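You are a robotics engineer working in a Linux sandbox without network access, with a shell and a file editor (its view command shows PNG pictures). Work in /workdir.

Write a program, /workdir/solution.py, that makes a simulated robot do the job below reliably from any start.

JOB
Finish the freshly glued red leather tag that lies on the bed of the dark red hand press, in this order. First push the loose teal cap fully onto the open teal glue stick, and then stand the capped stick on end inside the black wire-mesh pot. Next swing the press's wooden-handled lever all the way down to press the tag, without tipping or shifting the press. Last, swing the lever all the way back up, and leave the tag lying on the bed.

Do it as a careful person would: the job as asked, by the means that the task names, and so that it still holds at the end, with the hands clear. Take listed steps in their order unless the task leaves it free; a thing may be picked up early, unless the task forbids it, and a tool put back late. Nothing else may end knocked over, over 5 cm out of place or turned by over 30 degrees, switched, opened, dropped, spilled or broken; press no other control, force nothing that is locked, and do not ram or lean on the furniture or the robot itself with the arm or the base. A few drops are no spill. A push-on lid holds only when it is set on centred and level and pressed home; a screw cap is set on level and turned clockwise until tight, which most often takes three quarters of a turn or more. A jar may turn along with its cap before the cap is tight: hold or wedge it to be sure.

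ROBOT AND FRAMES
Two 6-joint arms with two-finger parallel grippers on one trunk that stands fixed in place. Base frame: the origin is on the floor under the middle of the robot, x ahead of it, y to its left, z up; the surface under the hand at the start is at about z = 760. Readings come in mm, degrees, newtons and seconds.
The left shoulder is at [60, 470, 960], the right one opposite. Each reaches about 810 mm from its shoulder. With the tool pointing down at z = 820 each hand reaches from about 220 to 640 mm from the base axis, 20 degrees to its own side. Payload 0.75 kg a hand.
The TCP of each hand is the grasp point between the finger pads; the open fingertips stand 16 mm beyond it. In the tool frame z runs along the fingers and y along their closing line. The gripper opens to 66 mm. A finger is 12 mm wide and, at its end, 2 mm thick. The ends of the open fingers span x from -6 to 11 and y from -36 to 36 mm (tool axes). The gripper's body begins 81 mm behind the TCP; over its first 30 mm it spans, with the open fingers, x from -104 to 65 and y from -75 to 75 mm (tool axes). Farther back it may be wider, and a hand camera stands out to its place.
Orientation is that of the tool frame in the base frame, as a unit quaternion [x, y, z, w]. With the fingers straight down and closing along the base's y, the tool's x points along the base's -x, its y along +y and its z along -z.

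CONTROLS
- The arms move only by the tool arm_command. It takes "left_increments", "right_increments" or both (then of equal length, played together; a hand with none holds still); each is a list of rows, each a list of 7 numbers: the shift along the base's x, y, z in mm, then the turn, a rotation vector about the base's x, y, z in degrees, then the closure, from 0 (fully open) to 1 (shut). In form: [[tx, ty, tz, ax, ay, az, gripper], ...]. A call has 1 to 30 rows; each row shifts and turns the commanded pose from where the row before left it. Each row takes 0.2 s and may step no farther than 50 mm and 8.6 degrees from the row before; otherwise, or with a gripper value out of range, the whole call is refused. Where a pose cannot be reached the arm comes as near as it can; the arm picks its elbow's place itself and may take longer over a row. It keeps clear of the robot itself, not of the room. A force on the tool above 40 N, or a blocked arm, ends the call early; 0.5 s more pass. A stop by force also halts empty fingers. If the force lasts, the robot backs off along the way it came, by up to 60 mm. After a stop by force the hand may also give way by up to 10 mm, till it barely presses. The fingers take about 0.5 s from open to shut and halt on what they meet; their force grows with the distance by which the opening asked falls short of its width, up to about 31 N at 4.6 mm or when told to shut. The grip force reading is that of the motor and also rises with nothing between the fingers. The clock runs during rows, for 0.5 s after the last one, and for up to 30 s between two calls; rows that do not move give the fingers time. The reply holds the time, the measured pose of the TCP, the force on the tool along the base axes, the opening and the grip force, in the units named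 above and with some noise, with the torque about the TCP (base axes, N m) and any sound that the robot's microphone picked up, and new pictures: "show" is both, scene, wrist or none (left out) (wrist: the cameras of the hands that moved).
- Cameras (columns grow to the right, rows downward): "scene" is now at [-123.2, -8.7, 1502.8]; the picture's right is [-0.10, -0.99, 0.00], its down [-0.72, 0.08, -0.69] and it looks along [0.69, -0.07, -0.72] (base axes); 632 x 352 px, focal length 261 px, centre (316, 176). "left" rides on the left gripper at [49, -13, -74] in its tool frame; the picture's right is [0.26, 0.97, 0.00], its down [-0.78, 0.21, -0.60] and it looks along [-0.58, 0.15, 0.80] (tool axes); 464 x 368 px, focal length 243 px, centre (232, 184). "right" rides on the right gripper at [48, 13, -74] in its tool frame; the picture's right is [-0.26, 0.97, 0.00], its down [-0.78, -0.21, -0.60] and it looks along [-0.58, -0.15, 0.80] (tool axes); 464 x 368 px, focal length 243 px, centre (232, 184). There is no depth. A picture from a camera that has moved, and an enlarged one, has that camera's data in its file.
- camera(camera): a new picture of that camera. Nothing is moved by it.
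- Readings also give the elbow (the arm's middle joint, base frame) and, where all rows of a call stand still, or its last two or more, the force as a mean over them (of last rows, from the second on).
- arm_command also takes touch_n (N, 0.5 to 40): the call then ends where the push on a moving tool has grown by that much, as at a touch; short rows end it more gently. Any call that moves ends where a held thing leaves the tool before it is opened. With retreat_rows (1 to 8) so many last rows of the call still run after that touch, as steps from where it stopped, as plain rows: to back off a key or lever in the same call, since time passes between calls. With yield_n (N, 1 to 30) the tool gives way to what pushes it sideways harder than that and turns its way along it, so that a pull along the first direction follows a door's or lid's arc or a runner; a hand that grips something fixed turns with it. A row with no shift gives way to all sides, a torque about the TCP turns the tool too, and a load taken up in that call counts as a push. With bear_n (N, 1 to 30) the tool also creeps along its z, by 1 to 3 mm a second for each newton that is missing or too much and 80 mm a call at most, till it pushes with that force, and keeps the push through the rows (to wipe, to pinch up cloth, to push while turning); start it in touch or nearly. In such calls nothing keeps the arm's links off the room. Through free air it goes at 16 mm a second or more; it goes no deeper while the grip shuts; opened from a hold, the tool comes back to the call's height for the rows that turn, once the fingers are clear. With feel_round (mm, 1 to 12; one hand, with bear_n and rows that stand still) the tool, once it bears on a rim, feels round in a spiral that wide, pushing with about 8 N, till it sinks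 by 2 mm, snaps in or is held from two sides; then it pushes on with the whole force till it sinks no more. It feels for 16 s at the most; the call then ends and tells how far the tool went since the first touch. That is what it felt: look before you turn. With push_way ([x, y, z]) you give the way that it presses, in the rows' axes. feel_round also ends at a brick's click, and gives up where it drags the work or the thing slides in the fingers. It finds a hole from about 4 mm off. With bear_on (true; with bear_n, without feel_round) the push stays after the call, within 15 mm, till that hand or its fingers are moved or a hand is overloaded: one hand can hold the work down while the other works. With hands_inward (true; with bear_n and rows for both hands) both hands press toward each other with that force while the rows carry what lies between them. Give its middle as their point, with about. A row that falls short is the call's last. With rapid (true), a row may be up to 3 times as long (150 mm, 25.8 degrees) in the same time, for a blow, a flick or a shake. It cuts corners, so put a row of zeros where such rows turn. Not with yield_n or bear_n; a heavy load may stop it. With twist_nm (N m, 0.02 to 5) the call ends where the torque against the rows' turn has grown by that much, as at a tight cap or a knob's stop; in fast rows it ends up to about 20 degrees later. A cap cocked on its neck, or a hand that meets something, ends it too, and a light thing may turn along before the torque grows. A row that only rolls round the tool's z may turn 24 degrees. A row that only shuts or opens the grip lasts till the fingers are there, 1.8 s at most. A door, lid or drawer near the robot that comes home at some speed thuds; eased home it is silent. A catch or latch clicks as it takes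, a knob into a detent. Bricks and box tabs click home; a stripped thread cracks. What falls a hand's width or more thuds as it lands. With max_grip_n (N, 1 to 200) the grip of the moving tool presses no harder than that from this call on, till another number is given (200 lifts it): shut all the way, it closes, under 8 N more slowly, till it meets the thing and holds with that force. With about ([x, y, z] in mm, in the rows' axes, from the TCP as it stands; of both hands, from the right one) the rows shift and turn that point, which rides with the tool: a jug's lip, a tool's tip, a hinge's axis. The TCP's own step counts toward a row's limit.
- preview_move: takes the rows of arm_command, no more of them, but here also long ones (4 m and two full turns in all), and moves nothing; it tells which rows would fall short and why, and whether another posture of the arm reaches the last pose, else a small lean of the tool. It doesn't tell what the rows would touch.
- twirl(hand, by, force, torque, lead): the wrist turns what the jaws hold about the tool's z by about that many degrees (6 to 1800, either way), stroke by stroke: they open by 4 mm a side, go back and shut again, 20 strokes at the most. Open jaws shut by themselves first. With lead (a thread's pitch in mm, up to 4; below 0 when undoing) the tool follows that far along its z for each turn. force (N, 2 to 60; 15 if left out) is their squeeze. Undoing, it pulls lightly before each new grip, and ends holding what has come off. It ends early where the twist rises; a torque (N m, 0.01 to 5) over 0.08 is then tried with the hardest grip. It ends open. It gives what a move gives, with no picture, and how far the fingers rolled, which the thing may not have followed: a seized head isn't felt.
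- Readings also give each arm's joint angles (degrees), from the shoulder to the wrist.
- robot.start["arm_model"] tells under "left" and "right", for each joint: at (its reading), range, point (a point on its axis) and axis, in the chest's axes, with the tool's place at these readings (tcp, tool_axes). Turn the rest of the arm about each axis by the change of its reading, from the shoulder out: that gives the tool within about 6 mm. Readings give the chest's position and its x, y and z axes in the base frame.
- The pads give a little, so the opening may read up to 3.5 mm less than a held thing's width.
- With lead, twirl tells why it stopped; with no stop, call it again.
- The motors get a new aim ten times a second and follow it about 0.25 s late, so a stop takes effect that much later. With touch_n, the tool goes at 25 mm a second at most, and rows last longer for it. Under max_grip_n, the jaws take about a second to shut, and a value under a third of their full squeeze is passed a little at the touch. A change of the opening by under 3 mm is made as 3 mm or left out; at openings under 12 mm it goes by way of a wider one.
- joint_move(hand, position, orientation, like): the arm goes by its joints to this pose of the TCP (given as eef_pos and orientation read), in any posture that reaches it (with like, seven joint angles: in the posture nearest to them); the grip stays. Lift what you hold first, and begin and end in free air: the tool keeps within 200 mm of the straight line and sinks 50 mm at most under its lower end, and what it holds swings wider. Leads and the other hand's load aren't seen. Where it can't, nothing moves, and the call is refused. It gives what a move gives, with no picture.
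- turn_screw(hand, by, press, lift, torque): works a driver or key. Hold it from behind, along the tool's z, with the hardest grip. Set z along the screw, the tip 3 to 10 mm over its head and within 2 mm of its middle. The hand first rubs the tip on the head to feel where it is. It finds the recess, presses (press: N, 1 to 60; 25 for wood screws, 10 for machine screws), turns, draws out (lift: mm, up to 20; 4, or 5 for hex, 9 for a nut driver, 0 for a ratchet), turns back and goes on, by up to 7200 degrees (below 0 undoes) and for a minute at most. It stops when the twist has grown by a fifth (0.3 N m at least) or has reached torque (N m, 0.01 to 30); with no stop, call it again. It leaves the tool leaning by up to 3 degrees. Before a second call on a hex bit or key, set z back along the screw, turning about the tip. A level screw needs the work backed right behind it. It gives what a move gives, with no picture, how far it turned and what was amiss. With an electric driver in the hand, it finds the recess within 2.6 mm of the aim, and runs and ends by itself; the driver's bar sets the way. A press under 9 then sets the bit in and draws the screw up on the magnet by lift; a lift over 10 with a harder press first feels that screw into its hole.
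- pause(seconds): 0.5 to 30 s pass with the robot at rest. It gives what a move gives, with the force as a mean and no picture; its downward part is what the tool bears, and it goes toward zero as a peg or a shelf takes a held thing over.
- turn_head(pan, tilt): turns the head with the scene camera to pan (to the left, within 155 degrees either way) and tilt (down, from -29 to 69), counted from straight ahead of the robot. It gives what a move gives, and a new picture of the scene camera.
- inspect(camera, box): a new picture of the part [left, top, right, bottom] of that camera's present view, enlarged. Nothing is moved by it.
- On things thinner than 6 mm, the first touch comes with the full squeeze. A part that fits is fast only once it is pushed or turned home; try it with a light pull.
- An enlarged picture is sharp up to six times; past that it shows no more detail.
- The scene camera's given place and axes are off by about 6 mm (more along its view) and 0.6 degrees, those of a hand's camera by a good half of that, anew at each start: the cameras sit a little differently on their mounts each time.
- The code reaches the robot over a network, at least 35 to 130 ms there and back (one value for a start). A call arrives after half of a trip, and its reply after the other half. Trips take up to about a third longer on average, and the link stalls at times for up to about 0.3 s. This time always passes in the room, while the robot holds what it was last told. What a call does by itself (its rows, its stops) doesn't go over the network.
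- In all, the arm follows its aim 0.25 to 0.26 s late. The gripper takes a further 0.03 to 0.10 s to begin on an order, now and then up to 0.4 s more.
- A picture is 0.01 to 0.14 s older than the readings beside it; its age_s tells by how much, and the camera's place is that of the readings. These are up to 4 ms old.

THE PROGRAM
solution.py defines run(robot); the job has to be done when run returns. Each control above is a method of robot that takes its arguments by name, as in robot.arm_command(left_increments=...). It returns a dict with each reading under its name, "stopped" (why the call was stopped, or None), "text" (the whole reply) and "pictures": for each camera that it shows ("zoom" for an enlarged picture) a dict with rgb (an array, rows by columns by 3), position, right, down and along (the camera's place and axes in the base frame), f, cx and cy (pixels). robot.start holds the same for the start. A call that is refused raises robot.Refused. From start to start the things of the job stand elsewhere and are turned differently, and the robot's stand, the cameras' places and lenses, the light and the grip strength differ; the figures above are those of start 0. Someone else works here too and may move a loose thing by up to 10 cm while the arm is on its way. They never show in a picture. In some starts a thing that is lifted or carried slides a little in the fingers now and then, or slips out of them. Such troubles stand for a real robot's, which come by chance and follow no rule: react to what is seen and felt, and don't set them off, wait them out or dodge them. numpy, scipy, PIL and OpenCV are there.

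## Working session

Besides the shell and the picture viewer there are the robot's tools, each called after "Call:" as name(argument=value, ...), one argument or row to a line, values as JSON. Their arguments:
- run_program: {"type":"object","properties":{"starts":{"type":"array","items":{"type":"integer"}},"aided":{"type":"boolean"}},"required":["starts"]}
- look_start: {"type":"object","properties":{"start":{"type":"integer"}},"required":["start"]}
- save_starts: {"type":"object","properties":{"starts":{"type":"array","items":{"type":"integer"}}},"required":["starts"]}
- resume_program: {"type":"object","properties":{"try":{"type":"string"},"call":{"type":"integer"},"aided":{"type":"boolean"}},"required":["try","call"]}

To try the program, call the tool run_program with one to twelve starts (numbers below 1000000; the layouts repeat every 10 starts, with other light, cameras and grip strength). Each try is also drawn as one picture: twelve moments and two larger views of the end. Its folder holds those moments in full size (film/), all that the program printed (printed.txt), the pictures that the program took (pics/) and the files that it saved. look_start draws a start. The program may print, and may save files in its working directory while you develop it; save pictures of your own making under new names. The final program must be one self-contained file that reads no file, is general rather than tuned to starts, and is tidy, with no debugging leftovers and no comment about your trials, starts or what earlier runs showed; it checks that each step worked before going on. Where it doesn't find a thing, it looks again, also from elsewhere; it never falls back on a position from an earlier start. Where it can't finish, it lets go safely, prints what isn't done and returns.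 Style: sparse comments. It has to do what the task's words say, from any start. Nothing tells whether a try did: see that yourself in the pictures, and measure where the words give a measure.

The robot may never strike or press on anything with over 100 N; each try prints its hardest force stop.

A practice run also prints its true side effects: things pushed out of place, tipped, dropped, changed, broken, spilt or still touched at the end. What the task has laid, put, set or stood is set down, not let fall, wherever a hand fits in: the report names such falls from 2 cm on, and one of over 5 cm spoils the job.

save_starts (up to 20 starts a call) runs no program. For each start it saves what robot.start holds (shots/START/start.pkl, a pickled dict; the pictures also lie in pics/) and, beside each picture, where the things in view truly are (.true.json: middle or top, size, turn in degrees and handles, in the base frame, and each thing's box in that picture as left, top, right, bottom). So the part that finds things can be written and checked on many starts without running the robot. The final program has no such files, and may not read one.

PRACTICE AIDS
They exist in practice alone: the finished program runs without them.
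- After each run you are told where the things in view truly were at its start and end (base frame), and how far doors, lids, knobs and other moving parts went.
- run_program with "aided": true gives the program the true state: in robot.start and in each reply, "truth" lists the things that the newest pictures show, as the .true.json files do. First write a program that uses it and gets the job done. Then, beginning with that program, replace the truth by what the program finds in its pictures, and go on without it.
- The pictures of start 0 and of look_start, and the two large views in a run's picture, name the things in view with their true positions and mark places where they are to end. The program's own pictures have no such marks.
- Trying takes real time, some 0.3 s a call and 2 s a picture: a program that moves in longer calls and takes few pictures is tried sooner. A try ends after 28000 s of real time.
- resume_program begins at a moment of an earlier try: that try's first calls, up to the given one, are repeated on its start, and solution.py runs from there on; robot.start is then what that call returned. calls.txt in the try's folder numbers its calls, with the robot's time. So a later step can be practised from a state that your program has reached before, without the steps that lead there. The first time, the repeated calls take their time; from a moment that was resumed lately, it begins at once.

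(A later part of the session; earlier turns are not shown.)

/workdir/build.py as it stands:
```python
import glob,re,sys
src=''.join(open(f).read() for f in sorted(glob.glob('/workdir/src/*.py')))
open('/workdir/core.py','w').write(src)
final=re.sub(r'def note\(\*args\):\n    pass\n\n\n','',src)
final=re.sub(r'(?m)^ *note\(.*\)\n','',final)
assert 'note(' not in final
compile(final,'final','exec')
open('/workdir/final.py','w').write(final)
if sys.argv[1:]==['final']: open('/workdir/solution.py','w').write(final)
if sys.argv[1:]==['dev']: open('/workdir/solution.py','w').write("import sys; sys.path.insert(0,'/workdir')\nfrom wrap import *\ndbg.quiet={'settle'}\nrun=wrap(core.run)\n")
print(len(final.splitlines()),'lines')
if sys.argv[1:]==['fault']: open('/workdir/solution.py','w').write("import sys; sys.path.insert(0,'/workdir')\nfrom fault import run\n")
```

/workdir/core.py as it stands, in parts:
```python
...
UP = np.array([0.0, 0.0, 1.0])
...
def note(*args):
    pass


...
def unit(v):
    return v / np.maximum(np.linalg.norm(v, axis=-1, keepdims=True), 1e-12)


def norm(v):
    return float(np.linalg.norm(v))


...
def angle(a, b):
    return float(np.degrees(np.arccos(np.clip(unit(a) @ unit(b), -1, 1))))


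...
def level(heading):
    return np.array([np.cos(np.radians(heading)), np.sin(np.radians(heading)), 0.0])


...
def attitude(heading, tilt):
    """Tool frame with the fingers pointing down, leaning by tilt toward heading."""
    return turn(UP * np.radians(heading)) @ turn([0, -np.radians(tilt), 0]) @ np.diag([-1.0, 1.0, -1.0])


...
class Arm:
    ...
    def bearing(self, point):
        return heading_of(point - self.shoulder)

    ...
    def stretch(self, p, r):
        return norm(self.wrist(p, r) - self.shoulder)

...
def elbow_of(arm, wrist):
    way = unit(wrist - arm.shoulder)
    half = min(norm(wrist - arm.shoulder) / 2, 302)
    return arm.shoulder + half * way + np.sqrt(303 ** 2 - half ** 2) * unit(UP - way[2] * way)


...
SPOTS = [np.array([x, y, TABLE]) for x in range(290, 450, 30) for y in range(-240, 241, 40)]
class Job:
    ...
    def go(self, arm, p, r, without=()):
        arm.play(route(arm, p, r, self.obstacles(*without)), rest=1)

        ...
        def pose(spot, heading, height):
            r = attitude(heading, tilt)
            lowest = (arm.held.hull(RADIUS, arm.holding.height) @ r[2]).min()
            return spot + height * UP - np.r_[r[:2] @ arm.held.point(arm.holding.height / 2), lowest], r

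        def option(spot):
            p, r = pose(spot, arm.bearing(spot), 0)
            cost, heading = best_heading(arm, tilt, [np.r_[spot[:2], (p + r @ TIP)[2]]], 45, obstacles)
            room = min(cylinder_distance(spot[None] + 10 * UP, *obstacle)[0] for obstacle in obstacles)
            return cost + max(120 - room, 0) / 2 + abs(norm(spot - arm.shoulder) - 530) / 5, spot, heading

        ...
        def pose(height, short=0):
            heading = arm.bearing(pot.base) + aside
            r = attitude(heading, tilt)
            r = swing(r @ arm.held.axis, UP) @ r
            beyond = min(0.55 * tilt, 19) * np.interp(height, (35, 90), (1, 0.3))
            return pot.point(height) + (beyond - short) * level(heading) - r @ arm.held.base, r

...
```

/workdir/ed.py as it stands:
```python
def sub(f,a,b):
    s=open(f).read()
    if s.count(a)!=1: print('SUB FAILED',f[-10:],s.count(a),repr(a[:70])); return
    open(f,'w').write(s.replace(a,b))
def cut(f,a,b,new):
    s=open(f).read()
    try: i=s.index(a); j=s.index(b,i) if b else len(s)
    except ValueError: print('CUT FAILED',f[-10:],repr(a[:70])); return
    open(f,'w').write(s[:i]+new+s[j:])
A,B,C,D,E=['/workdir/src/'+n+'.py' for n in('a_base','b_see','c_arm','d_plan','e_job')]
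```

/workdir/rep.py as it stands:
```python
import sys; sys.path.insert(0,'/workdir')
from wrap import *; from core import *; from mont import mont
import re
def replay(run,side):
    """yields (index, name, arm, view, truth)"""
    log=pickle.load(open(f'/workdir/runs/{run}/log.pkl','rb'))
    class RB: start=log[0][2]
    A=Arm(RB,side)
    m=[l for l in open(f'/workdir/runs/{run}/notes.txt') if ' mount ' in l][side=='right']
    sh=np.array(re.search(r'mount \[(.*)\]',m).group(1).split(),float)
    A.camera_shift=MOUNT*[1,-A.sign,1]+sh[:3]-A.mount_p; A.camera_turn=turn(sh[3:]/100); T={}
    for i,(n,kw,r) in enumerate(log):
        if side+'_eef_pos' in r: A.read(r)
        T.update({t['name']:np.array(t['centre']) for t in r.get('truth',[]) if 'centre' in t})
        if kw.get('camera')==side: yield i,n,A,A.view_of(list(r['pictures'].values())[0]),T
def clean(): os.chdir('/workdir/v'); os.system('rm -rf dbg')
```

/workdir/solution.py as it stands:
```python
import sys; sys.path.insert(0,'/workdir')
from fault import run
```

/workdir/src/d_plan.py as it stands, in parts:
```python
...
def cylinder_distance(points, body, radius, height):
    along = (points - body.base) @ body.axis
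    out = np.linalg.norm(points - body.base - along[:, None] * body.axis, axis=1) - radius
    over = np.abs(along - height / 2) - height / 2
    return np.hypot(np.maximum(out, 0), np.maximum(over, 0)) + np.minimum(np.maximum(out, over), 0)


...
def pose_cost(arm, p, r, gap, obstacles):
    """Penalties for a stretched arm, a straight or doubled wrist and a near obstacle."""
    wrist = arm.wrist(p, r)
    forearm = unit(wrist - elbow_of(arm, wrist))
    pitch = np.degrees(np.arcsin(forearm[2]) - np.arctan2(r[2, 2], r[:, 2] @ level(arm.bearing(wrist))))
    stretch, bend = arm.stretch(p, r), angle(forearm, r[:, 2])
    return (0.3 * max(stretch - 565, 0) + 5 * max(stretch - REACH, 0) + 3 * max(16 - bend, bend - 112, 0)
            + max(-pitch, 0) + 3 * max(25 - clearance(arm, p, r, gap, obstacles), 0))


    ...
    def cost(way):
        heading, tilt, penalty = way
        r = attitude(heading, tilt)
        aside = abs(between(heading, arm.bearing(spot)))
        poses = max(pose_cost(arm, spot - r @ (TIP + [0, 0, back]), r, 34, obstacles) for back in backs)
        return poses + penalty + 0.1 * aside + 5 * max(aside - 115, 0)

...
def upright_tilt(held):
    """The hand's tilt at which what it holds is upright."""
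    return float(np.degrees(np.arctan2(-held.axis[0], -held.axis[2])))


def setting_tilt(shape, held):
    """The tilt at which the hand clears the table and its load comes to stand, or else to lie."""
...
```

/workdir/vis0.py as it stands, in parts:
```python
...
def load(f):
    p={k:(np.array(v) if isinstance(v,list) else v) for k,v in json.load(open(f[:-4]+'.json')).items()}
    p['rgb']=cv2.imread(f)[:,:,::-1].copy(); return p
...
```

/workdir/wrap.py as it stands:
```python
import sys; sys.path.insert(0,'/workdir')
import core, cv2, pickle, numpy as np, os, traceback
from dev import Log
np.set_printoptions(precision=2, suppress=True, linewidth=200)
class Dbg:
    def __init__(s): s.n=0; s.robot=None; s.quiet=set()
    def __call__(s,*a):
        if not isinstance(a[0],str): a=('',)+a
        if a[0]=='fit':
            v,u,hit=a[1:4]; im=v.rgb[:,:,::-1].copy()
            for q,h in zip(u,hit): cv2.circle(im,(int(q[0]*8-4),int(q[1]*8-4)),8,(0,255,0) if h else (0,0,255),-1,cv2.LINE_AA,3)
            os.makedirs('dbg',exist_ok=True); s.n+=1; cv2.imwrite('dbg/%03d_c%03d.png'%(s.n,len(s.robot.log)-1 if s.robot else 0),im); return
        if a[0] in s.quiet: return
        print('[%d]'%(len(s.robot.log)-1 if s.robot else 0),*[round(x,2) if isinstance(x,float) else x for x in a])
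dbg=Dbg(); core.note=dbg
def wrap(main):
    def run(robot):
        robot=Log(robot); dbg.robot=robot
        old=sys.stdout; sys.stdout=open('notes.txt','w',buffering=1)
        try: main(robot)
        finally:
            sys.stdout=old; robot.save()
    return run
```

```bash
cd /workdir && sed -n 1,330p src/e_job.py
```

```text
# ---------------------------------------------------------------- the job

HEAD_LOOKS = [(0, 50, (260, 700), (-300, 300)), (-20, 48, (200, 800), (-520, 60)), (20, 48, (200, 800), (-60, 520))]
HAND_LOOKS = [(330, 130, -10), (420, 30, -45), (400, 300, 0)]
SPOTS = [np.array([x, y, TABLE]) for x in range(290, 450, 30) for y in range(-240, 241, 40)]


class Job:
    def __init__(self, robot):
        self.robot = robot
        self.arms = [Arm(robot, 'left'), Arm(robot, 'right')]
        for arm in self.arms:
            arm.calibrate()
        self.cap = self.stick = self.pot = self.press = self.shape = None
        self.seated = self.pressed = False

    # ------------------------------------------------------------ getting about

    def obstacles(self, *without):
        things = [(self.cap, RADIUS, CAP_HEIGHT), (self.stick, RADIUS, CAPPED.height), (self.pot, POT_RADIUS, POT_HEIGHT)]
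        things = [thing for thing in things if thing[0] is not None and thing[0] not in without]
        return things + (press_cylinders(self.press) if self.press else [])

    def go(self, arm, p, r, without=()):
        arm.play(route(arm, p, r, self.obstacles(*without)), rest=1)

    def park(self, arm):
        p = np.array([260.0, 330.0 * arm.sign, 1100.0])
        arm.closure = float(bool(arm.holding))
        if norm(arm.aim_p - p) > 1:
            self.go(arm, p, attitude(-20 * arm.sign, 0))
        if not arm.calibrated and not arm.holding:
            arm.calibrate()

    # ------------------------------------------------------------ finding things

    def outlooks(self):
        """Pictures of the table, each with a way to enlarge a place: from the head, then from the hands."""
        for pan, tilt, (near, far), sides in HEAD_LOOKS:
            wide = View(self.robot.turn_head(pan=pan, tilt=tilt)['pictures']['scene'])

            def enlarge(points, margin):
                return View(self.robot.inspect(camera='scene', box=frame(wide, points, margin))['pictures']['zoom'])

            yield enlarge(np.array([[x, y, z] for x, z in ((near, TABLE), (far, TABLE + 140)) for y in sides]), 0), enlarge
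        for arm in self.arms[::-1]:
            for x, y, heading in HAND_LOOKS:
                self.go(arm, np.array([x, y * arm.sign, TABLE + 290]), attitude(heading * arm.sign, 0))
                yield arm.look(), arm.zoom
            self.park(arm)

    def survey(self):
        for arm in self.arms:
            self.park(arm)
        press, pot, things = None, None, []
        for view, enlarge in self.outlooks():
            press = press or find_press(view, self.press)
            pot = pot or find_pot(view)
            things += teal_things(view, enlarge)
            if pot and self.seated and not likeliest(things, CAPPED)[0]:
                things += stick_in(enlarge(pot.point(45), 70), pot)
            self.press, self.pot = press or self.press, pot or self.pot
            self.shape, self.stick = likeliest(things, OPEN, CAPPED)
            self.cap = None if self.shape is CAPPED else likeliest(things, CAP)[1]
            note('survey', self.shape and self.shape.name, *[b and b.base for b in (self.cap, self.stick, pot)], press and press.origin)
            if self.shape is OPEN:
                self.seated = False
            if press and pot and (self.shape is CAPPED or self.stick and self.cap):
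                return
        raise Trouble('not all things of the job are in sight')

    def track(self, arm, shape, guess, span=10, most=7):
        view = arm.zoom([guess.base, guess.point(shape.height)], 14 + span / 2)
        body = fit_freely(view if shape is arm.holding else arm.past_load(view), shape.parts, guess, span, most)
        note('track', shape.name, body.base, np.degrees(body.axis[:2]), np.array(body.shares))
        return body

    def sight(self, arm, shape, guess):
        """Find a teal thing with the hand's camera, also if it has been moved."""
        view = arm.past_load(arm.look())
        found = []
        for blob in teal_blobs(view, view.scale(guess.point(shape.middle))):
            body, misfit = fit_blob(view, shape, blob, guess)
            shift = body.base - guess.base
            note('blob', shift, misfit)
            if norm(shift) < 135 and abs(shift[2]) < 35 and misfit < 2:
                found.append((misfit + abs(shift[2]) / 20, body, 10))
        for _, body, span in sorted(found, key=lambda f: f[0])[:2] + [(0, guess, 24)]:
            body = self.track(arm, shape, body, span)
            if body.score > 0.62 and angle(body.axis, guess.axis) < 12:
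                return arm.level_by(body)
        raise Trouble(f'the {shape.name} is not where it was seen')

    def follow(self, arm, shape, guess):
        body = self.track(arm, shape, guess)
        if body.score > 0.55 and norm(body.base - guess.base) < 12 and angle(body.axis, guess.axis) < 8:
            return arm.level_by(body)
        return self.sight(arm, shape, guess)

    def follow_pot(self, arm, guess, span):
        def sure(pot):
            sides, rim, foot = pot.shares
            return rim > 0.75 or pot.score > 0.75 and min(sides, foot) > 0.6

        view = arm.past_load(arm.look())
        pot = fit_body(view, POT, guess, span, 3.0, 0.03 if span > 10 else 0.3)
        if not sure(pot) and span > 10:
            moved = find_pot(view)
            pot = fit_body(view, POT, Body(moved.base, guess.axis), 16, 3.0, 0.03) if moved else pot
        note('follow pot', pot.base, np.degrees(pot.axis[:2]), np.array(pot.shares))
        if not sure(pot):
            raise Trouble('the pot is not where it was seen')
        return pot

    def follow_press(self, arm, guess, span):
        """Find the press with the hand's camera, and correct the tool's attitude by it."""
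        press = fit_press(arm.look(), guess, span)
        rotation = guess.axes @ press.axes.T
        if press.score < 0.4 or norm(turn_of(rotation)) > np.radians(9):
            raise Trouble('the press is not where it was seen')
        arm.correct(rotation)
        press.origin, press.axes = arm.p + rotation @ (press.origin - arm.p), guess.axes
        return press

    # ------------------------------------------------------------ taking and setting down

    def approach(self, arm, shape, body, heading, tilt):
        """Point the open fingers at a thing from a little way off, and find it with the hand's camera."""
        r = attitude(heading, tilt)
        arm.closure = 0.25 if body.upright() else 0.48
        back = 70 if shape is not CAP and body.upright() else 110
        self.go(arm, grip_point(shape, body) - r @ (TIP + [0, 0, back]), r, [self.cap if shape is CAP else self.stick])
        seen = self.sight(arm, shape, body)
        if norm((seen.base - body.base)[:2]) > 45:
            raise Trouble(f'the {shape.name} has been moved')
        return seen

    def grasp(self, arm, shape, body, heading, tilt):
        """After the approach, shut the fingers across a thing that stands or lies."""
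        def direction():
            return arm.bearing(body.base) if body.upright() else heading_of(body.axis)

        def hold():
            return grip_point(shape, body), attitude(direction() + aside, tilt)

        expected, aside = body, between(heading, direction())
        if not body.upright():
            aside = 180 * round(aside / 180)
        for back in (50, 20, 0, 0, 0, 0):
            if norm((body.base - expected.base)[:2]) > 40:
                raise Trouble(f'the {shape.name} has been moved')
            tip, r = hold()
            arm.settle(tip - r @ (TIP + [0, 0, back]), r, 1.0 + back / 15, 4)
            body = self.follow(arm, shape, body)
            miss = arm.r.T @ (hold()[0] - arm.tip())
            note('grasp', back, miss)
            if back == 0 and np.all(np.abs(miss) < [2, 2.5, 2.5]):
                break
        else:
            raise Trouble(f'the fingers did not get round the {shape.name}')
        held = arm.in_hand(body)
        arm.grip(0)
        note('gap', arm.gap)
        if not 16.5 < arm.gap < 22:
            arm.grip(45)
            raise Trouble(f'the {shape.name} is not between the fingers')
        arm.holding, arm.held = shape, held

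    def lift(self, arm):
        if arm.holding is CAP:
            self.cap = None
        else:
            self.stick = None
        arm.steer(arm.p + 35 * UP, arm.r)
        self.feel(arm)

    def feel(self, arm):
        """Look anew how the thing lies in the fingers."""
        shape, guess = arm.holding, arm.in_room(arm.held)
        body = self.track(arm, shape, guess, 6)
        if body.score < 0.6:
            body = max(body, self.track(arm, shape, guess, 16, 22), key=lambda body: body.score)
        if arm.gap > 12 and body.score > 0.4:
            arm.held = arm.in_hand(body)
            return
        if shape is CAPPED and arm.gap > 12:
            cap = self.track(arm, CAP, Body(guess.point(SEAT), guess.axis), 6)
            if cap.score > 0.5 and body.shares[0] < 0.3:
                arm.holding, arm.held, self.seated = CAP, arm.in_hand(cap), False
                raise Trouble('the cap has come off')
        raise Trouble(f'the {shape.name} has slipped')

    def set_down(self, arm, depth, gap):
        """Lower the held thing by up to depth till it stands, let go and rise."""
        if not arm.lower(depth):
            raise Trouble(f'the {arm.holding.name} found nothing to stand on')
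        self.let_go(arm, gap)

    def let_go(self, arm, gap):
        r, start = arm.r, arm.p
        arm.grip(gap)
        arm.play([], rest=2)
        arm.holding = arm.held = None
        for rise in (6, 14, 30, 55):
            arm.settle(start + rise * UP, r, 3, 1)

    def put_aside(self, arm):
        """Set the held thing down on a clear spot, standing if the hand can turn it that far."""
        def pose(spot, heading, height):
            r = attitude(heading, tilt)
            lowest = (arm.held.hull(RADIUS, arm.holding.height) @ r[2]).min()
            return spot + height * UP - np.r_[r[:2] @ arm.held.point(arm.holding.height / 2), lowest], r

        def option(spot):
            p, r = pose(spot, arm.bearing(spot), 0)
            cost, heading = best_heading(arm, tilt, [np.r_[spot[:2], (p + r @ TIP)[2]]], 45, obstacles)
            room = min(cylinder_distance(spot[None] + 10 * UP, *obstacle)[0] for obstacle in obstacles)
            return cost + max(120 - room, 0) / 2 + abs(norm(spot - arm.shoulder) - 530) / 5, spot, heading

        obstacles, tilt = self.obstacles(), setting_tilt(arm.holding, arm.held)
        cost, spot, heading = min(map(option, SPOTS), key=lambda option: option[0])
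        note('aside', spot, heading - arm.bearing(spot), tilt, cost)
        self.go(arm, np.r_[arm.aim_p[:2], max(arm.aim_p[2], TABLE + 190)], arm.aim_r)
        self.go(arm, spot + 210 * UP, attitude(arm.bearing(spot), 5))
        self.go(arm, *pose(spot, heading, 50))
        arm.settle(*pose(spot, heading, 22), 3, 3)
        self.set_down(arm, 40, 45)

    def nearest_arm(self, body):
        return min(self.arms, key=lambda arm: norm(body.base - arm.shoulder))

    def examine(self, shape, body):
        """Judge from near by which way a thing points that seems to lie."""
        arm, middle = self.nearest_arm(body), body.point(shape.middle)
        ways = [(arm.bearing(middle) + aside, 10, 0) for aside in range(-90, 91, 30)]
        r = attitude(*slanted_hold(arm, ways, middle, [130], self.obstacles(body)))
        self.go(arm, middle - r @ (TIP + [0, 0, 130]), r)
        _, seen = likeliest(teal_things(arm.look(), arm.zoom), shape)
        if not seen or seen.upright():
            self.park(arm)
            return seen or body
        seen = Body(middle - shape.middle * seen.axis, seen.axis)
        if shape is CAP:
            ways = [(heading_of(k * seen.axis), tilt, 30 - tilt) for k in (1, -1) for tilt in (30, 15)]
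            heading, tilt = slanted_hold(arm, ways, middle, [110], self.obstacles(body))
            seen = seen.reversed(CAP_HEIGHT) if seen.axis @ level(heading) > 0 else seen
            close = self.approach(arm, CAP, seen, heading, tilt)
            seen = seen.reversed(CAP_HEIGHT) if hollow(arm.zoom(close.point(10), 25), close) else seen
        return seen

    def stand_up(self, shape, body):
        """Turn a lying thing upright, or a cap that stands on its head onto its side."""
        arm = self.nearest_arm(body)
        if body.upright():
            ways = [(arm.bearing(body.base) + aside, tilt, 0) for aside in range(-90, 91, 30) for tilt in (-22, 40)]
        else:
            ways = [(heading_of(body.axis), tilt, 50 * (tilt > -20)) for tilt in (-22, -30, 0, 15, 30)]
            ways += [(heading_of(-body.axis), tilt, 50 * (tilt < 40)) for tilt in (40, 15, 0, -15)]
        hold = slanted_hold(arm, ways, grip_point(shape, body), (0, 40, 110), self.obstacles(body))
        self.grasp(arm, shape, self.approach(arm, shape, body, *hold), *hold)
        self.lift(arm)
        if body.upright():
            arm.held = arm.held.reversed(CAP_HEIGHT)
        self.put_aside(arm)

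    def take_stick(self, places=()):
        """Grip the standing stick with the hand and tilt that also serve the other places."""
        def tips(arm):
            return [([self.stick.point(self.shape.grip), self.stick.point(130)], 50), *(place(arm) for place in places)]

        options = [choose_hold([arm], tips(arm), self.obstacles(self.stick, *[self.pot] * len(places))) for arm in self.arms]
        _, arm, tilt, (heading, *_) = min(options, key=lambda option: option[0])
        note('hold', arm.side, tilt, heading)
        self.grasp(arm, self.shape, self.approach(arm, self.shape, self.stick, heading, tilt), heading, tilt)
        return arm

    def recover(self):
        """Set down what a hand still holds, and clear both hands."""
        for arm in self.arms:
            if arm.holding and arm.gap > 12:
                base = arm.in_room(arm.held).base
                if arm.holding is CAP and self.stick and norm(base - self.stick.point(64)) < 9:
                    self.let_go(arm, 45)
                else:
                    arm.steer(arm.p + max(TABLE + POT_HEIGHT + 20 - base[2], 0) * UP, arm.r)
                    self.put_aside(arm)
            arm.holding = arm.held = None
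            if arm.p[2] < TABLE + 200:
                arm.steer(arm.p + 60 * UP, arm.r)

    # ------------------------------------------------------------ the cap

    def cap_stick(self):
        if not self.stick_stands():
            return self.stand_up(self.shape, self.stick)
        if self.shape is CAPPED:
            arm = self.take_stick()
            self.stick = arm.in_room(arm.held)
            arm.holding, arm.held = CAP, Body(arm.held.point(SEAT + 1), arm.held.axis)
            return self.fit_cap(arm, arm.r)
        if norm((self.cap.point(10) - self.stick.base)[:2]) < 58:
            arm = self.take_stick()
            self.lift(arm)
            return self.put_aside(arm)
        if not self.cap.upright():
            self.cap = self.examine(CAP, self.cap)
        if not self.cap.upright():
            return self.stand_up(CAP, self.cap)
        places = [([self.cap.point(6), self.cap.point(70)], 50), (self.over_stick(), 20)]
        _, arm, tilt, (heading, _) = choose_hold(self.arms, places, self.obstacles(self.cap, self.stick))
        note('hold', arm.side, tilt, heading)
        cap = self.approach(arm, CAP, self.cap, heading, tilt)
        if hollow(arm.zoom(cap.point(10), 25), cap):
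            self.park(arm)
            return self.stand_up(CAP, self.cap)
        self.grasp(arm, CAP, cap, heading, tilt)
        self.lift(arm)
        self.fit_cap(arm, self.reach_stick(arm, tilt))

    def stick_stands(self):
        if not self.stick.upright():
            self.stick = self.examine(self.shape, self.stick)
        return self.stick.upright()

    def over_stick(self):
        return [self.stick.point(66), self.stick.point(115)]

    def cap_pose(self, arm, r, height):
```

```bash
cd /workdir && sed -n 331,800p src/e_job.py
```

```text
        """The pose, turned least from r, that holds the cap's rim at this height of the stick."""
        r = swing(r @ arm.held.axis, UP) @ r
        r = turn(r[:, 1] * np.radians(angle(-r[:, 2], UP) / 6)) @ r  # the wrist gives by this much under a push
        return self.stick.base + height * UP - r @ arm.held.base, r

    def reach_stick(self, arm, tilt):
        """Carry the cap to just over the glue; gives the hand's attitude."""
        for _ in range(3):
            expected = self.stick
            cost, heading = best_heading(arm, tilt, self.over_stick(), 20, self.obstacles(expected))
            if cost > 80:
                raise Trouble('the stick is out of reach with this grip')
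            r = attitude(heading, tilt)
            p, level_r = self.cap_pose(arm, r, 115)
            self.go(arm, p + 5 * level(heading) - 25 * arm.sign * r[:, 1], level_r)
            self.feel(arm)
            self.stick = self.sight(arm, OPEN, expected)
            if norm((self.stick.base - expected.base)[:2]) < 40:
                break
        arm.settle(*self.cap_pose(arm, r, 97), 3, 3, arm.held.base)
        self.feel(arm)
        self.stick = self.follow(arm, OPEN, self.stick)
        arm.settle(*self.cap_pose(arm, r, 82), 0.9, 3, arm.held.base)
        return r

    def fit_cap(self, arm, r):
        """Lower the cap round the glue and push till it snaps on."""
        forces = [12, 14, 17, 21, 26]
        for _ in range(36):
            height, off = self.cap_on(arm)
            if height > STICK_HEIGHT + 1:
                self.stick = arm.level_by(self.stick)
            if height < 72.3 and off < 2.5:
                if self.push_home(arm, forces.pop(0)):
                    return self.let_go(arm, 45)
                if not forces:
                    break
                arm.settle(*self.cap_pose(arm, r, 68), 1.5, 2, arm.held.base)
            elif height < 81 and off < np.interp(height, (73, 75), (1.8, 1.2)):
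                arm.settle(*self.cap_pose(arm, r, 69), 0.7, 1, arm.held.base)
            else:
                arm.settle(*self.cap_pose(arm, r, 78), 0.9, 3, arm.held.base)
        raise Trouble('the cap does not go on')

    def cap_on(self, arm):
        """How high on the stick the held cap's rim is, and how far off its axis."""
        view = arm.zoom([self.stick.base, self.stick.point(100)], 12)
        cap = fit_freely(view, CAP.parts, arm.in_room(arm.held), 3)
        if cap.score < 0.6:
            cap = max(cap, fit_freely(view, CAP.parts, arm.in_room(arm.held), 8), key=lambda body: body.score)
        if arm.gap < 12 or cap.score < 0.5:
            raise Trouble('the cap has slipped')
        arm.held = arm.in_hand(cap)
        stick = fit_freely(arm.past_load(view), BAND + KNOB, self.stick, 6)
        if stick.score < 0.75:
            stick = max(stick, fit_freely(view, BAND + KNOB, Body(cap.point(-62), cap.axis), 8), key=lambda body: body.score)
        height = (cap.base - stick.base) @ stick.axis
        note('rel', height, (cap.base - stick.point(height))[:2], angle(cap.axis, stick.axis), stick.score, cap.score, np.degrees(stick.axis[:2]), arm.force[2])
        if stick.score < 0.5:
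            raise Trouble('the stick is not under the cap')
        self.stick = stick
        return height, norm(cap.base - stick.point(height))

    def push_home(self, arm, force):
        heard = len(arm.sounds)
        arm.push_in(force)
        height, _ = self.cap_on(arm)
        clicks = [sound for sound in arm.sounds[heard:] if sound in ('snap', 'pop')]
        note('push', force, arm.sounds[heard:])
        self.seated = height < SEAT + 2.5 and (clicks[-1] == 'snap' if clicks else force > 25)
        return self.seated

    # ------------------------------------------------------------ the pot

    def viewpoint(self, arm, pot, p, r):
        """A pose near this one from which the hand's camera sees the pot past the fingers and their load."""
        def merit(spot):
            view = arm.foresee(spot, r)
            view.hide(spot + arm.held.hull(RADIUS + 2, CAPPED.height) @ r.T)
            around = [round_outline(view, POT, pot.base + 15 * level(a), UP)[0] for a in range(0, 360, 90)]
            room = min(clearance(arm, spot, r, 20, self.obstacles()), 30, REACH + 30 - arm.stretch(spot, r))
            return view.visible(np.vstack(around)).mean() + room / 20 - norm(spot - p) / 1000

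        ahead = unit(np.cross(r[:, 1], UP))
        return max((p - back * ahead + side * r[:, 1] for back in range(0, 200, 40) for side in (-110, -70, 70, 110)), key=merit), r

    def stand_in_pot(self):
        def tips(arm, pot):
            return [pot.point(height) + 15 * level(arm.bearing(pot.base)) for height in (76, 185)]

        def pose(height, short=0):
            heading = arm.bearing(pot.base) + aside
            r = attitude(heading, tilt)
            r = swing(r @ arm.held.axis, UP) @ r
            beyond = min(0.55 * tilt, 19) * np.interp(height, (35, 90), (1, 0.3))
            return pot.point(height) + (beyond - short) * level(heading) - r @ arm.held.base, r

        if not self.stick_stands():
            return self.stand_up(CAPPED, self.stick)
        arm = self.take_stick([lambda arm: (tips(arm, self.pot), 28)])
        self.lift(arm)
        for _ in range(3):
            pot, tilt = Body(self.pot.base, UP), upright_tilt(arm.held)
            cost, heading = best_heading(arm, tilt, tips(arm, pot), 28, self.obstacles(self.pot))
            if cost > 80 or not -5 < tilt < 52:
                raise Trouble('the pot is out of reach with this grip')
            aside = heading - arm.bearing(pot.base)
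            self.go(arm, *self.viewpoint(arm, pot, *pose(POT_HEIGHT + 25)))
            self.feel(arm)
            self.pot = self.follow_pot(arm, pot, 25)
            if norm((self.pot.base - pot.base)[:2]) < 40:
                break
        pot = self.pot
        self.go(arm, *pose(POT_HEIGHT + 30, 0.8 * tilt))
        arm.settle(*pose(POT_HEIGHT + 18, 0.8 * tilt), 4, 2, arm.held.point(70))
        for height, span in ((POT_HEIGHT + 10, 14), (70, 8), (35, 6), (POT_FLOOR + 12, 4)):
            self.feel(arm)
            self.pot = pot = self.follow_pot(arm, pot, span)
            arm.settle(*pose(height), 2, 4, arm.held.point(70))
        self.set_down(arm, 20, 28)

    # ------------------------------------------------------------ the lever

    def work_lever(self):
        """Push the handle down in the groove between the fingertips, and let its spring bring it up against them."""
        def pose(rise, off=0, back=0):
            r = press.axes @ turn([-np.radians(lean), 0, 0]) @ attitude(0, 12)
            aside = (trim + lean / 6) * press.axes[:, 1]
            return press.on_lever(PUSH[0], PUSH[1] + off, rise) + aside - r @ (GROOVE + [0, 0, back]), r

        def swing_to(end, step):
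            nonlocal asked, trim
            rises = np.linspace(asked, end, int(abs(end - asked) / step) + 2)
            free = arm.trace(map(pose, rises[1:]), pose(asked), bias, rest=2, may_stop=True)
            x, y, z = press.axes.T @ (arm.p + arm.r @ GROOVE - press.point(PIVOT))
            reached = np.degrees(np.arctan2(z, -x) - np.arctan2(PUSH[1], PUSH[0]))
            asked, trim = end if free else reached, np.clip(trim - 0.6 * (y - lean / 6), -6, 6)
            bias[:] *= free
            note('lever', end, reached, y, arm.gap, arm.force)
            return reached

        press, trim, lean = self.press, 0.0, 0.0
        arm = min(self.arms, key=lambda arm: arm.stretch(*pose(LEVER_UP)))
        while arm.stretch(*pose(LEVER_UP + 3)) > 572 and abs(lean) < 18:
            lean += 3 * arm.sign
        note('lean', lean, arm.stretch(*pose(LEVER_UP + 3)))
        self.go(arm, *pose(LEVER_UP, -50, 110))
        press = self.follow_press(arm, press, 25)
        arm.settle(*pose(LEVER_UP, -10, 60), 2, 3, GROOVE)
        press = self.follow_press(arm, press, 10)
        if press.handle < 0.4:
            raise Trouble('the handle is not where it was seen')
        arm.closure = 1 - GROOVE_GAP / OPENING
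        arm.settle(*pose(LEVER_UP, 12, 50), 3, 2, GROOVE)
        arm.settle(*pose(LEVER_UP + 3), 1.5, 4, GROOVE)
        asked, bias = LEVER_UP + 3, arm.bias
        reached = [swing_to(end, 2) for end in (44, 32, 18, 7)]
        for end in range(1, -15, -3):
            reached.append(swing_to(end, 0.5))
            if reached[-1] - end > 5:
                break
        down = reached[-1] - end > 5 and abs(reached[-1]) < 7
        if reached[-1] < -7:
            arm.move(arm.aim_p - 80 * press.axes[:, 0])
            arm.move(arm.aim_p + 100 * UP)
        else:
            for end in (reached[-1], 7, 28, LEVER_UP + 6):
                swing_to(end, 1 if end < 10 else 2)
            self.pressed = down
            arm.move(arm.aim_p - 80 * arm.r[:, 2])
        if not down:
            raise Trouble('the lever did not come to its lower stop')

    # ------------------------------------------------------------ the order of the steps

    def left_to_do(self):
        capped = self.shape is CAPPED and self.seated
        potted = capped and self.pot and self.stick and self.stick.upright() and norm((self.stick.base - self.pot.base)[:2]) < POT_RADIUS
        swung = self.pressed and self.press.rise > LEVER_UP - 6 and self.press.handle > 0.5
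        steps = [(self.cap_stick, 'the cap is not on the glue stick', capped),
                 (self.stand_in_pot, 'the glue stick does not stand in the pot', potted),
                 (self.work_lever, 'the lever has not been swung down and up', swung)]
        while steps and steps[0][2]:
            steps.pop(0)
        return steps


def run(robot):
    job = Job(robot)
    failures = 0
    for rounds_left in range(14, -1, -1):
        try:
            job.survey()
            if not job.left_to_do() or not rounds_left or failures > 3:
                break
            job.left_to_do()[0][0]()
            failures = 0
        except (Trouble, robot.Refused) as trouble:
            print(f'Trouble: {trouble}.')
            failures += 1
            try:
                job.recover()
            except (Trouble, robot.Refused) as trouble:
                print(f'Trouble: {trouble}.')
            if failures > 4:
                break
    faults = [text for _, text, _ in job.left_to_do()]
    if job.press and job.press.tag < 0.5:
        faults.append('the tag does not lie on the bed')
    print('Not done: ' + '; '.join(faults) + '.' if faults else 'Done: the capped stick stands in the pot and the tag is pressed.')
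```

```bash
cd /workdir && cat v/t10.py; cat f.sh; cat v/faults.json; cat fault.py; ls runs | tail -20; grep -n "slanted\|Trouble\|stopped\|aside\|survey" runs/037_start210/notes.txt | head -50
```

```text
import sys; sys.path.insert(0,'/workdir')
from rep import *
np.set_printoptions(precision=1,suppress=True,linewidth=200)
log=pickle.load(open(f'/workdir/runs/{sys.argv[1]}/log.pkl','rb')); s=sys.argv[2]
class RB: start=log[0][2]
A=Arm(RB,s)
for i,(n,kw,r) in enumerate(log[1:int(sys.argv[4])],1):
    if n=='joint_move' and kw['hand']==s: A.rebase(); A.read(r)
    elif n=='arm_command' and s+'_increments' in kw:
        A.read(r)
        for row in kw[s+'_increments']:
            A.aim_p=A.aim_p+row[:3]; A.aim_r=turn(np.radians(row[3:6]))@A.aim_r
        if r['stopped']: A.rebase()
    else: continue
    if i>=int(sys.argv[3]): print(i,n[:5],'p',A.p,'lag',A.aim_p-A.p,'dq',np.degrees(A.inverse(A.aim_p,A.aim_r)-A.inverse(A.p,A.r)),'F',A.force,r.get('clock'))
#!/bin/bash
# f.sh RUN : summary of a fault run
for d in /workdir/runs/$1*; do echo "== $(basename $d): $(grep -E 'FAULT|Trouble|Done|Not done|\] (push|hold|face|aside|slanted)' $d/notes.txt | sed -E 's/Done: .*/DONE/; s/ +/ /g; s/([0-9]\.[0-9])[0-9]+/\1/g' | cut -c1-${2:-70} | tr '\n' '|')"; done
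{"210":[["drop","cap",2,0.3,[0,0,0,35,35,0]]],
 "213":[["drop","cap",2,0.3,[-40,0,0,-50,30,0]]],
 "218":[["drop","capped stick",1,0.9,[0,0,20,-25,-25,0]]],
 "215":[["drop","capped stick",2,0.3,[0,0,0,30,10,0]]]}
"""Practice only: fakes drops (opens the fingers) and moved things (shifts the program's belief)."""
from wrap import *
import re, json
from core import norm
class Faulty:
    def __init__(s,robot,plan):
        s.r=robot; s.start=robot.start; s.Refused=robot.Refused; s.plan=plan; s.job=None; s.count={}
    def __getattr__(s,n): return getattr(s.r,n)
    def arm_command(s,**kw):
        side='left' if 'left_increments' in kw else 'right'
        arm=s.job.arms[side=='right']; rows=kw[side+'_increments']
        if arm.holding and np.abs(np.array(rows)[:,:3]).sum()>0.1:
            k=s.count[arm.holding.name]=s.count.get(arm.holding.name,0)+1
            for f in s.plan:
                if f[0]=='drop' and f[1]==arm.holding.name and f[2]==k:
                    n=max(int(len(rows)*f[3]),1)
                    go=rows[n-1][:6] if n<len(rows) else [0]*6
                    tw=np.array(f[4] if len(f)>4 else [0]*6,float); m=int(max(norm(tw[3:])/8,norm(tw[:3])/25))+1; tw/=m
                    s.r.arm_command(**{side+'_increments':rows[:n]})
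                    s.r.arm_command(**{side+'_increments':[[*tw,1]]*m+[[0]*6+[1]]*2+[[0]*6+[0.45]]*3})
                    r=s.r.arm_command(**{side+'_increments':[[0]*6+[1]]*(len(f)<6)+[[*-tw,1]]*m+[[0]*6+[1]]*2})
                    r=dict(s.r.joint_move(hand=side,position=r[side+'_eef_pos'],orientation=r[side+'_orientation'],like=r[side+'_joint angles']))
                    r['stopped']='FAKE: held thing left the tool'; print('FAULT drop',f,r[side+'_eef_pos']); return r
        return s.r.arm_command(**kw)
def main(robot):
    start=re.search(r'start(\d+)',os.getcwd()).group(1)
    plan=json.load(open('/workdir/v/faults.json')).get(start,[])
    robot=Faulty(robot,plan); init,survey=core.Job.__init__,core.Job.survey; n=[0]
    def init2(self,r): init(self,r); robot.job=self
    def survey2(self):
        survey(self); n[0]+=1
        for f in plan:
            if f[0]=='shift' and f[2]==n[0]: getattr(self,f[1]).base[:2]+=f[3:5]; print('FAULT shift',f)
    core.Job.__init__,core.Job.survey=init2,survey2
    try: core.run(robot)
    finally: core.Job.__init__,core.Job.survey=init,survey
dbg.quiet={'settle'}
run=wrap(main)
033_start101
033_start102
034_start1
034_start200
034_start203
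034_start205
034_start208
035_start1
035_start103
035_start104
035_start105
035_start106
035_start107
036_start200
036_start203
036_start208
037_start210
037_start213
037_start215
037_start218
9:[8] survey open stick [ 438.15 -145.97  760.  ] [476.41 -59.18 760.  ] [579.42 -22.86 760.  ] [557.49 106.68 760.  ]
33:[32] stopped FAKE: held thing left the tool
34:Trouble: the right arm was stopped.
40:[38] survey open stick [ 420.08 -105.05  760.  ] [476.41 -59.18 760.  ] [579.46 -22.93 760.  ] [557.52 106.62 760.  ]
49:[43] slanted [15.38 40.  ] [40, 9, 92, 6, 300, 3, 375, 45, 361, 3, 73, 6, 12, 21]
66:[58] aside [ 320. -120.  760.] 0.0 -38.0 10.06
85:[86] survey open stick [ 320.9  -111.28  770.  ] [476.41 -59.18 760.  ] [579.46 -22.92 760.  ] [557.51 106.63 760.  ]
86:[86] slanted [53.98 10.  ] [9, 6, 3, 0, 3, 6, 9]
90:[90] slanted [53.66 30.  ] [578, 356, 0, 15]
95:[94] slanted [53.66 40.  ] [341, 374, 391, 391, 626, 39, 50, 50, 50]
99:Trouble: the right arm fell short.
105:[105] survey open stick [ 320.9  -111.28  770.  ] [476.41 -59.18 760.  ] [579.47 -22.92 760.  ] [557.52 106.61 760.  ]
106:[105] slanted [53.98 10.  ] [9, 6, 3, 0, 3, 6, 9]
110:[109] slanted [53.48 30.  ] [0, 15, 578, 355]
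115:[113] slanted [53.48 40.  ] [340, 373, 390, 390, 626, 39, 50, 50, 50]
119:Trouble: the right arm fell short.
125:[124] survey open stick [ 320.9  -111.28  770.  ] [476.41 -59.18 760.  ] [579.46 -22.9  760.  ] [557.53 106.61 760.  ]
126:[124] slanted [53.98 10.  ] [9, 6, 3, 0, 3, 6, 9]
130:[128] slanted [53.43 30.  ] [577, 355, 0, 15]
135:[132] slanted [53.43 40.  ] [340, 373, 390, 390, 625, 39, 50, 50, 50]
139:Trouble: the right arm fell short.
145:[143] survey open stick [ 320.9  -111.28  770.  ] [476.41 -59.18 760.  ] [579.47 -22.91 760.  ] [557.51 106.63 760.  ]
146:[143] slanted [53.98 10.  ] [9, 6, 3, 0, 3, 6, 9]
150:[147] slanted [53.57 30.  ] [578, 355, 0, 15]
155:[151] slanted [53.57 40.  ] [340, 373, 390, 390, 626, 39, 50, 50, 50]
159:Trouble: the right arm fell short.
165:[162] survey open stick [ 320.9  -111.28  770.  ] [476.41 -59.18 760.  ] [579.47 -22.92 760.  ] [557.52 106.61 760.  ]
```

```bash
cd /workdir && python3 v/t10.py 037_start210 right 90 104; sed -n 85,110p runs/037_start210/calls.txt | cut -c1-200
```

```text
91 arm_c p [ 289.4 -153.7  866.8] lag [ 2.3  3.  12.6] dq [ 0.1 -1.7 -0.  -1.2 -0.4  1.3] F [ 7.9 12.7 -5.9] 115.6
95 arm_c p [ 283.6 -160.7  861.7] lag [-2.8 -4.7  5.6] dq [  0.2  -1.6   5.1  46.7 -10.8 -46.7] F [ 9.2 10.7 -6.7] 117.2
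98 arm_c p [ 235.3 -208.3  787.5] lag [-47.6 -29.4 -36.6] dq [ -1.3   5.3   5.8  35.9   0.8 -36.8] F [0.1 3.3 4.9] 119.2
99 joint p [ 235.3 -209.5  787.2] lag [0.  1.2 0.3] dq [ 0.2 -0.  -0.   0.  -0.3  0.2] F [-0.4  0.4  6. ] 120.0
100 arm_c p [ 232.7 -214.2  841.8] lag [ 5.2  7.  12.2] dq [-0.1 -1.6 -0.8  0.1  0.  -0.6] F [  0.4  -1.7 -11.4] 122.4
101 arm_c p [ 259.6 -327.4 1088.6] lag [ 0.4 -2.6 11.4] dq [-0.4 -1.2 -1.2 -0.1  0.5 -0.2] F [ 0.8  2.9 -8.6] 125.7
85 107.4 s inspect
86 108.1 s inspect
87 112.3 s arm_command
88 112.3 s camera
89 112.4 s inspect
90 113.2 s inspect
91 115.6 s arm_command
92 115.7 s camera
93 115.8 s inspect
94 115.9 s inspect
95 117.2 s arm_command
96 117.2 s camera
97 117.3 s inspect
98 119.2 s arm_command
99 120.0 s joint_move
100 122.4 s arm_command
101 125.7 s arm_command
102 126.8 s turn_head
103 126.8 s inspect
104 127.9 s inspect
105 128.6 s inspect
106 132.6 s arm_command
107 132.7 s camera
108 132.8 s inspect
109 133.3 s inspect
110 135.5 s arm_command
```

```bash
cd /workdir && cat > v/t11.py <<'E'
import sys; sys.path.insert(0,'/workdir')
from rep import *
np.set_printoptions(precision=0,suppress=True,linewidth=200)
log=pickle.load(open('/workdir/runs/037_start210/log.pkl','rb'))
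class RB: start=log[0][2]
A=Arm(RB,'right')
def pc(arm,p,r):
    wrist = arm.wrist(p, r)
    forearm = unit(wrist - elbow_of(arm, wrist))
    pitch = np.degrees(np.arcsin(forearm[2]) - np.arctan2(r[2, 2], r[:, 2] @ level(arm.bearing(wrist))))
    return arm.stretch(p,r), angle(forearm,r[:,2]), pitch
for tilt,z in ((-22,8),(40,8),(68,70),(-50,70),(50,10),(-38,10)):
    print('tilt',tilt)
    for dist in (380,420,460,500,540,580,620):
        row=[]
        for aside in (0,30,60,90,110):
            spot=A.shoulder+dist*level(50); spot[2]=TABLE+z
            r=attitude(50+aside,tilt)
            v=np.array([pc(A,spot-r@(TIP+[0,0,b]),r) for b in (0,110)])
            row.append('%3d %3d/%3d %4d'%(v[:,0].max(),v[:,1].min(),v[:,1].max(),v[:,2].min()))
        print(dist,' | '.join(row))
E
python3 v/t11.py
```

```text
tilt -22
380 517  72/ 92   72 | 504  69/ 89   69 | 468  61/ 80   60 | 414  49/ 67   45 | 373  40/ 57   34
420 556  79/ 99   79 | 543  75/ 95   75 | 506  66/ 84   65 | 451  53/ 70   50 | 409  43/ 59   38
460 595  86/111   86 | 582  82/104   82 | 544  72/ 90   71 | 489  58/ 73   55 | 446  47/ 62   43
500 634  97/117   97 | 621  92/115   92 | 583  79/ 99   79 | 526  63/ 78   61 | 484  52/ 65   48
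540 674 108/117  108 | 660 105/115  106 | 622  89/109   89 | 564  70/ 85   68 | 522  57/ 70   54
580 713 108/117  108 | 700 106/115  106 | 660  99/109   99 | 603  80/ 99   79 | 560  64/ 76   62
620 753 109/117  109 | 739 106/115  106 | 699  99/108  100 | 641  89/ 99   89 | 598  76/ 88   75
tilt 40
380 245   3/ 21  -21 | 271  28/ 34   -9 | 334  44/ 58   21 | 436  62/ 78   54 | 494  73/ 91   70
420 284   2/ 16  -16 | 310  26/ 33   -5 | 371  45/ 58   24 | 471  65/ 80   58 | 531  78/ 95   76
460 324   1/ 11  -11 | 349  25/ 32    0 | 410  46/ 58   28 | 507  68/ 84   62 | 568  83/102   82
500 364   1/  6   -6 | 388  24/ 31    3 | 448  48/ 60   32 | 544  73/ 88   68 | 605  90/114   90
540 404   1/  4   -1 | 428  25/ 32    8 | 487  51/ 62   37 | 581  79/ 94   75 | 643 101/114  104
580 444   4/  7    4 | 467  27/ 33   14 | 525  55/ 64   43 | 618  88/103   88 | 681 104/113  107
620 484  10/ 11   10 | 507  30/ 35   20 | 564  60/ 68   51 | 656  92/102   93 | 720 104/113  107
tilt 68
380 186  63/ 64  -64 | 234  61/ 66  -42 | 347  70/ 81   29 | 484  88/103   88 | 559 102/120  107
420 225  57/ 58  -58 | 270  58/ 63  -39 | 374  70/ 80   25 | 516  90/105   91 | 594 106/127  113
460 265  52/ 54  -54 | 307  54/ 60  -36 | 404  69/ 79   24 | 549  92/107   95 | 629 111/129  120
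500 304  46/ 50  -50 | 345  51/ 57  -32 | 438  69/ 79   24 | 583  95/110  100 | 665 118/128  134
540 344  41/ 45  -45 | 383  48/ 55  -27 | 475  68/ 78   25 | 618  98/114  108 | 702 119/127  137
580 383  35/ 41  -41 | 422  44/ 52  -22 | 512  68/ 78   28 | 653 103/113  120 | 739 119/126  137
620 423  29/ 37  -37 | 460  41/ 49  -17 | 550  69/ 79   33 | 689 103/112  119 | 776 118/126  137
tilt -50
380 636 115/142  115 | 616 109/139  110 | 556  94/114   95 | 462  75/ 92   69 | 385  62/ 77   44
420 676 126/142  126 | 655 117/139  119 | 593  99/123  101 | 495  78/ 94   72 | 416  63/ 77   45
460 716 136/142  136 | 694 131/138  133 | 630 105/128  109 | 530  80/ 96   76 | 449  64/ 78   47
500 755 136/142  136 | 733 131/138  134 | 667 117/127  123 | 565  84/100   81 | 482  66/ 79   51
540 795 137/142  137 | 772 131/138  134 | 705 118/126  125 | 600  89/108   89 | 517  68/ 81   55
580 835 137/142  137 | 811 132/138  134 | 742 118/126  125 | 637  99/109  104 | 553  71/ 83   61
620 875 137/142  137 | 851 132/137  134 | 781 118/125  125 | 673  99/108  103 | 589  77/ 89   70
tilt 50
380 222  27/ 41  -41 | 256  41/ 44  -23 | 334  52/ 64   19 | 453  70/ 85   61 | 520  82/100   81
420 261  25/ 35  -35 | 294  38/ 42  -19 | 369  52/ 64   21 | 487  73/ 88   65 | 556  87/105   86
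460 300  23/ 29  -29 | 332  35/ 39  -15 | 406  53/ 64   24 | 522  76/ 91   70 | 592  92/113   93
500 340  20/ 24  -24 | 371  33/ 37  -10 | 444  54/ 64   27 | 558  80/ 95   75 | 629  99/118  102
540 379  16/ 18  -18 | 409  31/ 36   -5 | 482  55/ 65   32 | 594  85/102   83 | 666 109/118  115
580 419  12/ 12  -12 | 448  29/ 35    0 | 520  57/ 67   37 | 630  95/105   98 | 704 109/117  115
620 459   6/  8   -8 | 488  29/ 34    5 | 558  61/ 69   44 | 667  95/105   98 | 742 109/117  115
tilt -38
380 587  93/119   93 | 569  89/112   89 | 517  77/ 96   75 | 435  60/ 77   53 | 370  48/ 64   33
420 626 102/129  102 | 608  96/126   96 | 554  82/102   81 | 471  64/ 79   57 | 404  50/ 64   36
460 666 115/129  115 | 647 106/126  107 | 592  88/111   88 | 507  67/ 83   62 | 439  53/ 66   40
500 706 121/129  121 | 686 118/126  119 | 630  97/117   98 | 543  72/ 87   67 | 475  56/ 68   45
540 746 122/129  122 | 726 118/126  119 | 668 108/117  110 | 580  78/ 94   75 | 511  59/ 71   50
580 786 122/129  122 | 765 119/126  120 | 707 108/117  110 | 618  88/103   87 | 549  64/ 75   57
620 826 123/129  123 | 805 119/126  120 | 745 108/116  111 | 655  92/102   93 | 587  72/ 82   68
```

```bash
cd /workdir && cp -r src v/src_037 && cat > v/e1.py <<'E'
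from ed import *
sub(D,"3 * max(16 - bend, bend - 112, 0)\n","3 * max(16 - bend, bend - 112, 0)\n            + 20 * max(12 - bend, 0)")
sub(D,"+ 20 * max(12 - bend, 0)            + max(-pitch, 0)","+ 20 * max(12 - bend, 0) + max(-pitch, 0)")
cut(E,"        def option(spot):","        self.go(arm, np.r_[arm.aim_p[:2]",'''        def cost(place):
            spot, aside = place
            p, r = pose(spot, arm.bearing(spot) + aside, 0)
            room = min(cylinder_distance(spot[None] + 10 * UP, *obstacle)[0] for obstacle in obstacles)
            return (pose_cost(arm, p, r, 45, obstacles) + max(120 - room, 0) / 2 + abs(norm(spot - arm.shoulder) - 520) / 5
                    + max(abs(arm.wrist(p, r)[0] - 350) - 130, 0) + 0.2 * abs(aside))

        obstacles, tilt = self.obstacles(), setting_tilt(arm.holding, arm.held)
        # What lies across the arm's direction can be taken at a slant and stood up.
        least = 0 if abs(tilt - upright_tilt(arm.held)) < 45 else 60
        spot, aside = min(((spot, k * aside) for spot in SPOTS for aside in range(least, 91, 15) for k in (1, -1)), key=cost)
        heading = arm.bearing(spot) + aside
        note('aside', spot, aside, tilt, cost((spot, aside)))
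''')
E
python3 v/e1.py && grep -n "20 \* max" -B2 -A2 src/d_plan.py && python3 build.py fault && cat > v/faults.json <<'E'
{"210":[["drop","cap",2,0.3,[0,0,0,35,35,0]]],
 "215":[["drop","capped stick",2,0.3,[0,0,0,30,10,0]]],
 "220":[["shift","cap",1,60,-50]],
 "221":[["shift","stick",1,-50,70],["shift","pot",2,-70,60]],
 "223":[["shift","stick",2,60,60]],
 "226":[["shift","cap",1,-25,20],["shift","stick",1,20,-25],["shift","stick",2,25,20],["shift","pot",2,25,-20]]
}
E
```

```text
45-    stretch, bend = arm.stretch(p, r), angle(forearm, r[:, 2])
46-    return (0.3 * max(stretch - 565, 0) + 5 * max(stretch - REACH, 0) + 3 * max(16 - bend, bend - 112, 0)
47:            + 20 * max(12 - bend, 0) + max(-pitch, 0) + 3 * max(25 - clearance(arm, p, r, gap, obstacles), 0))
48-
49-
1475 lines
```

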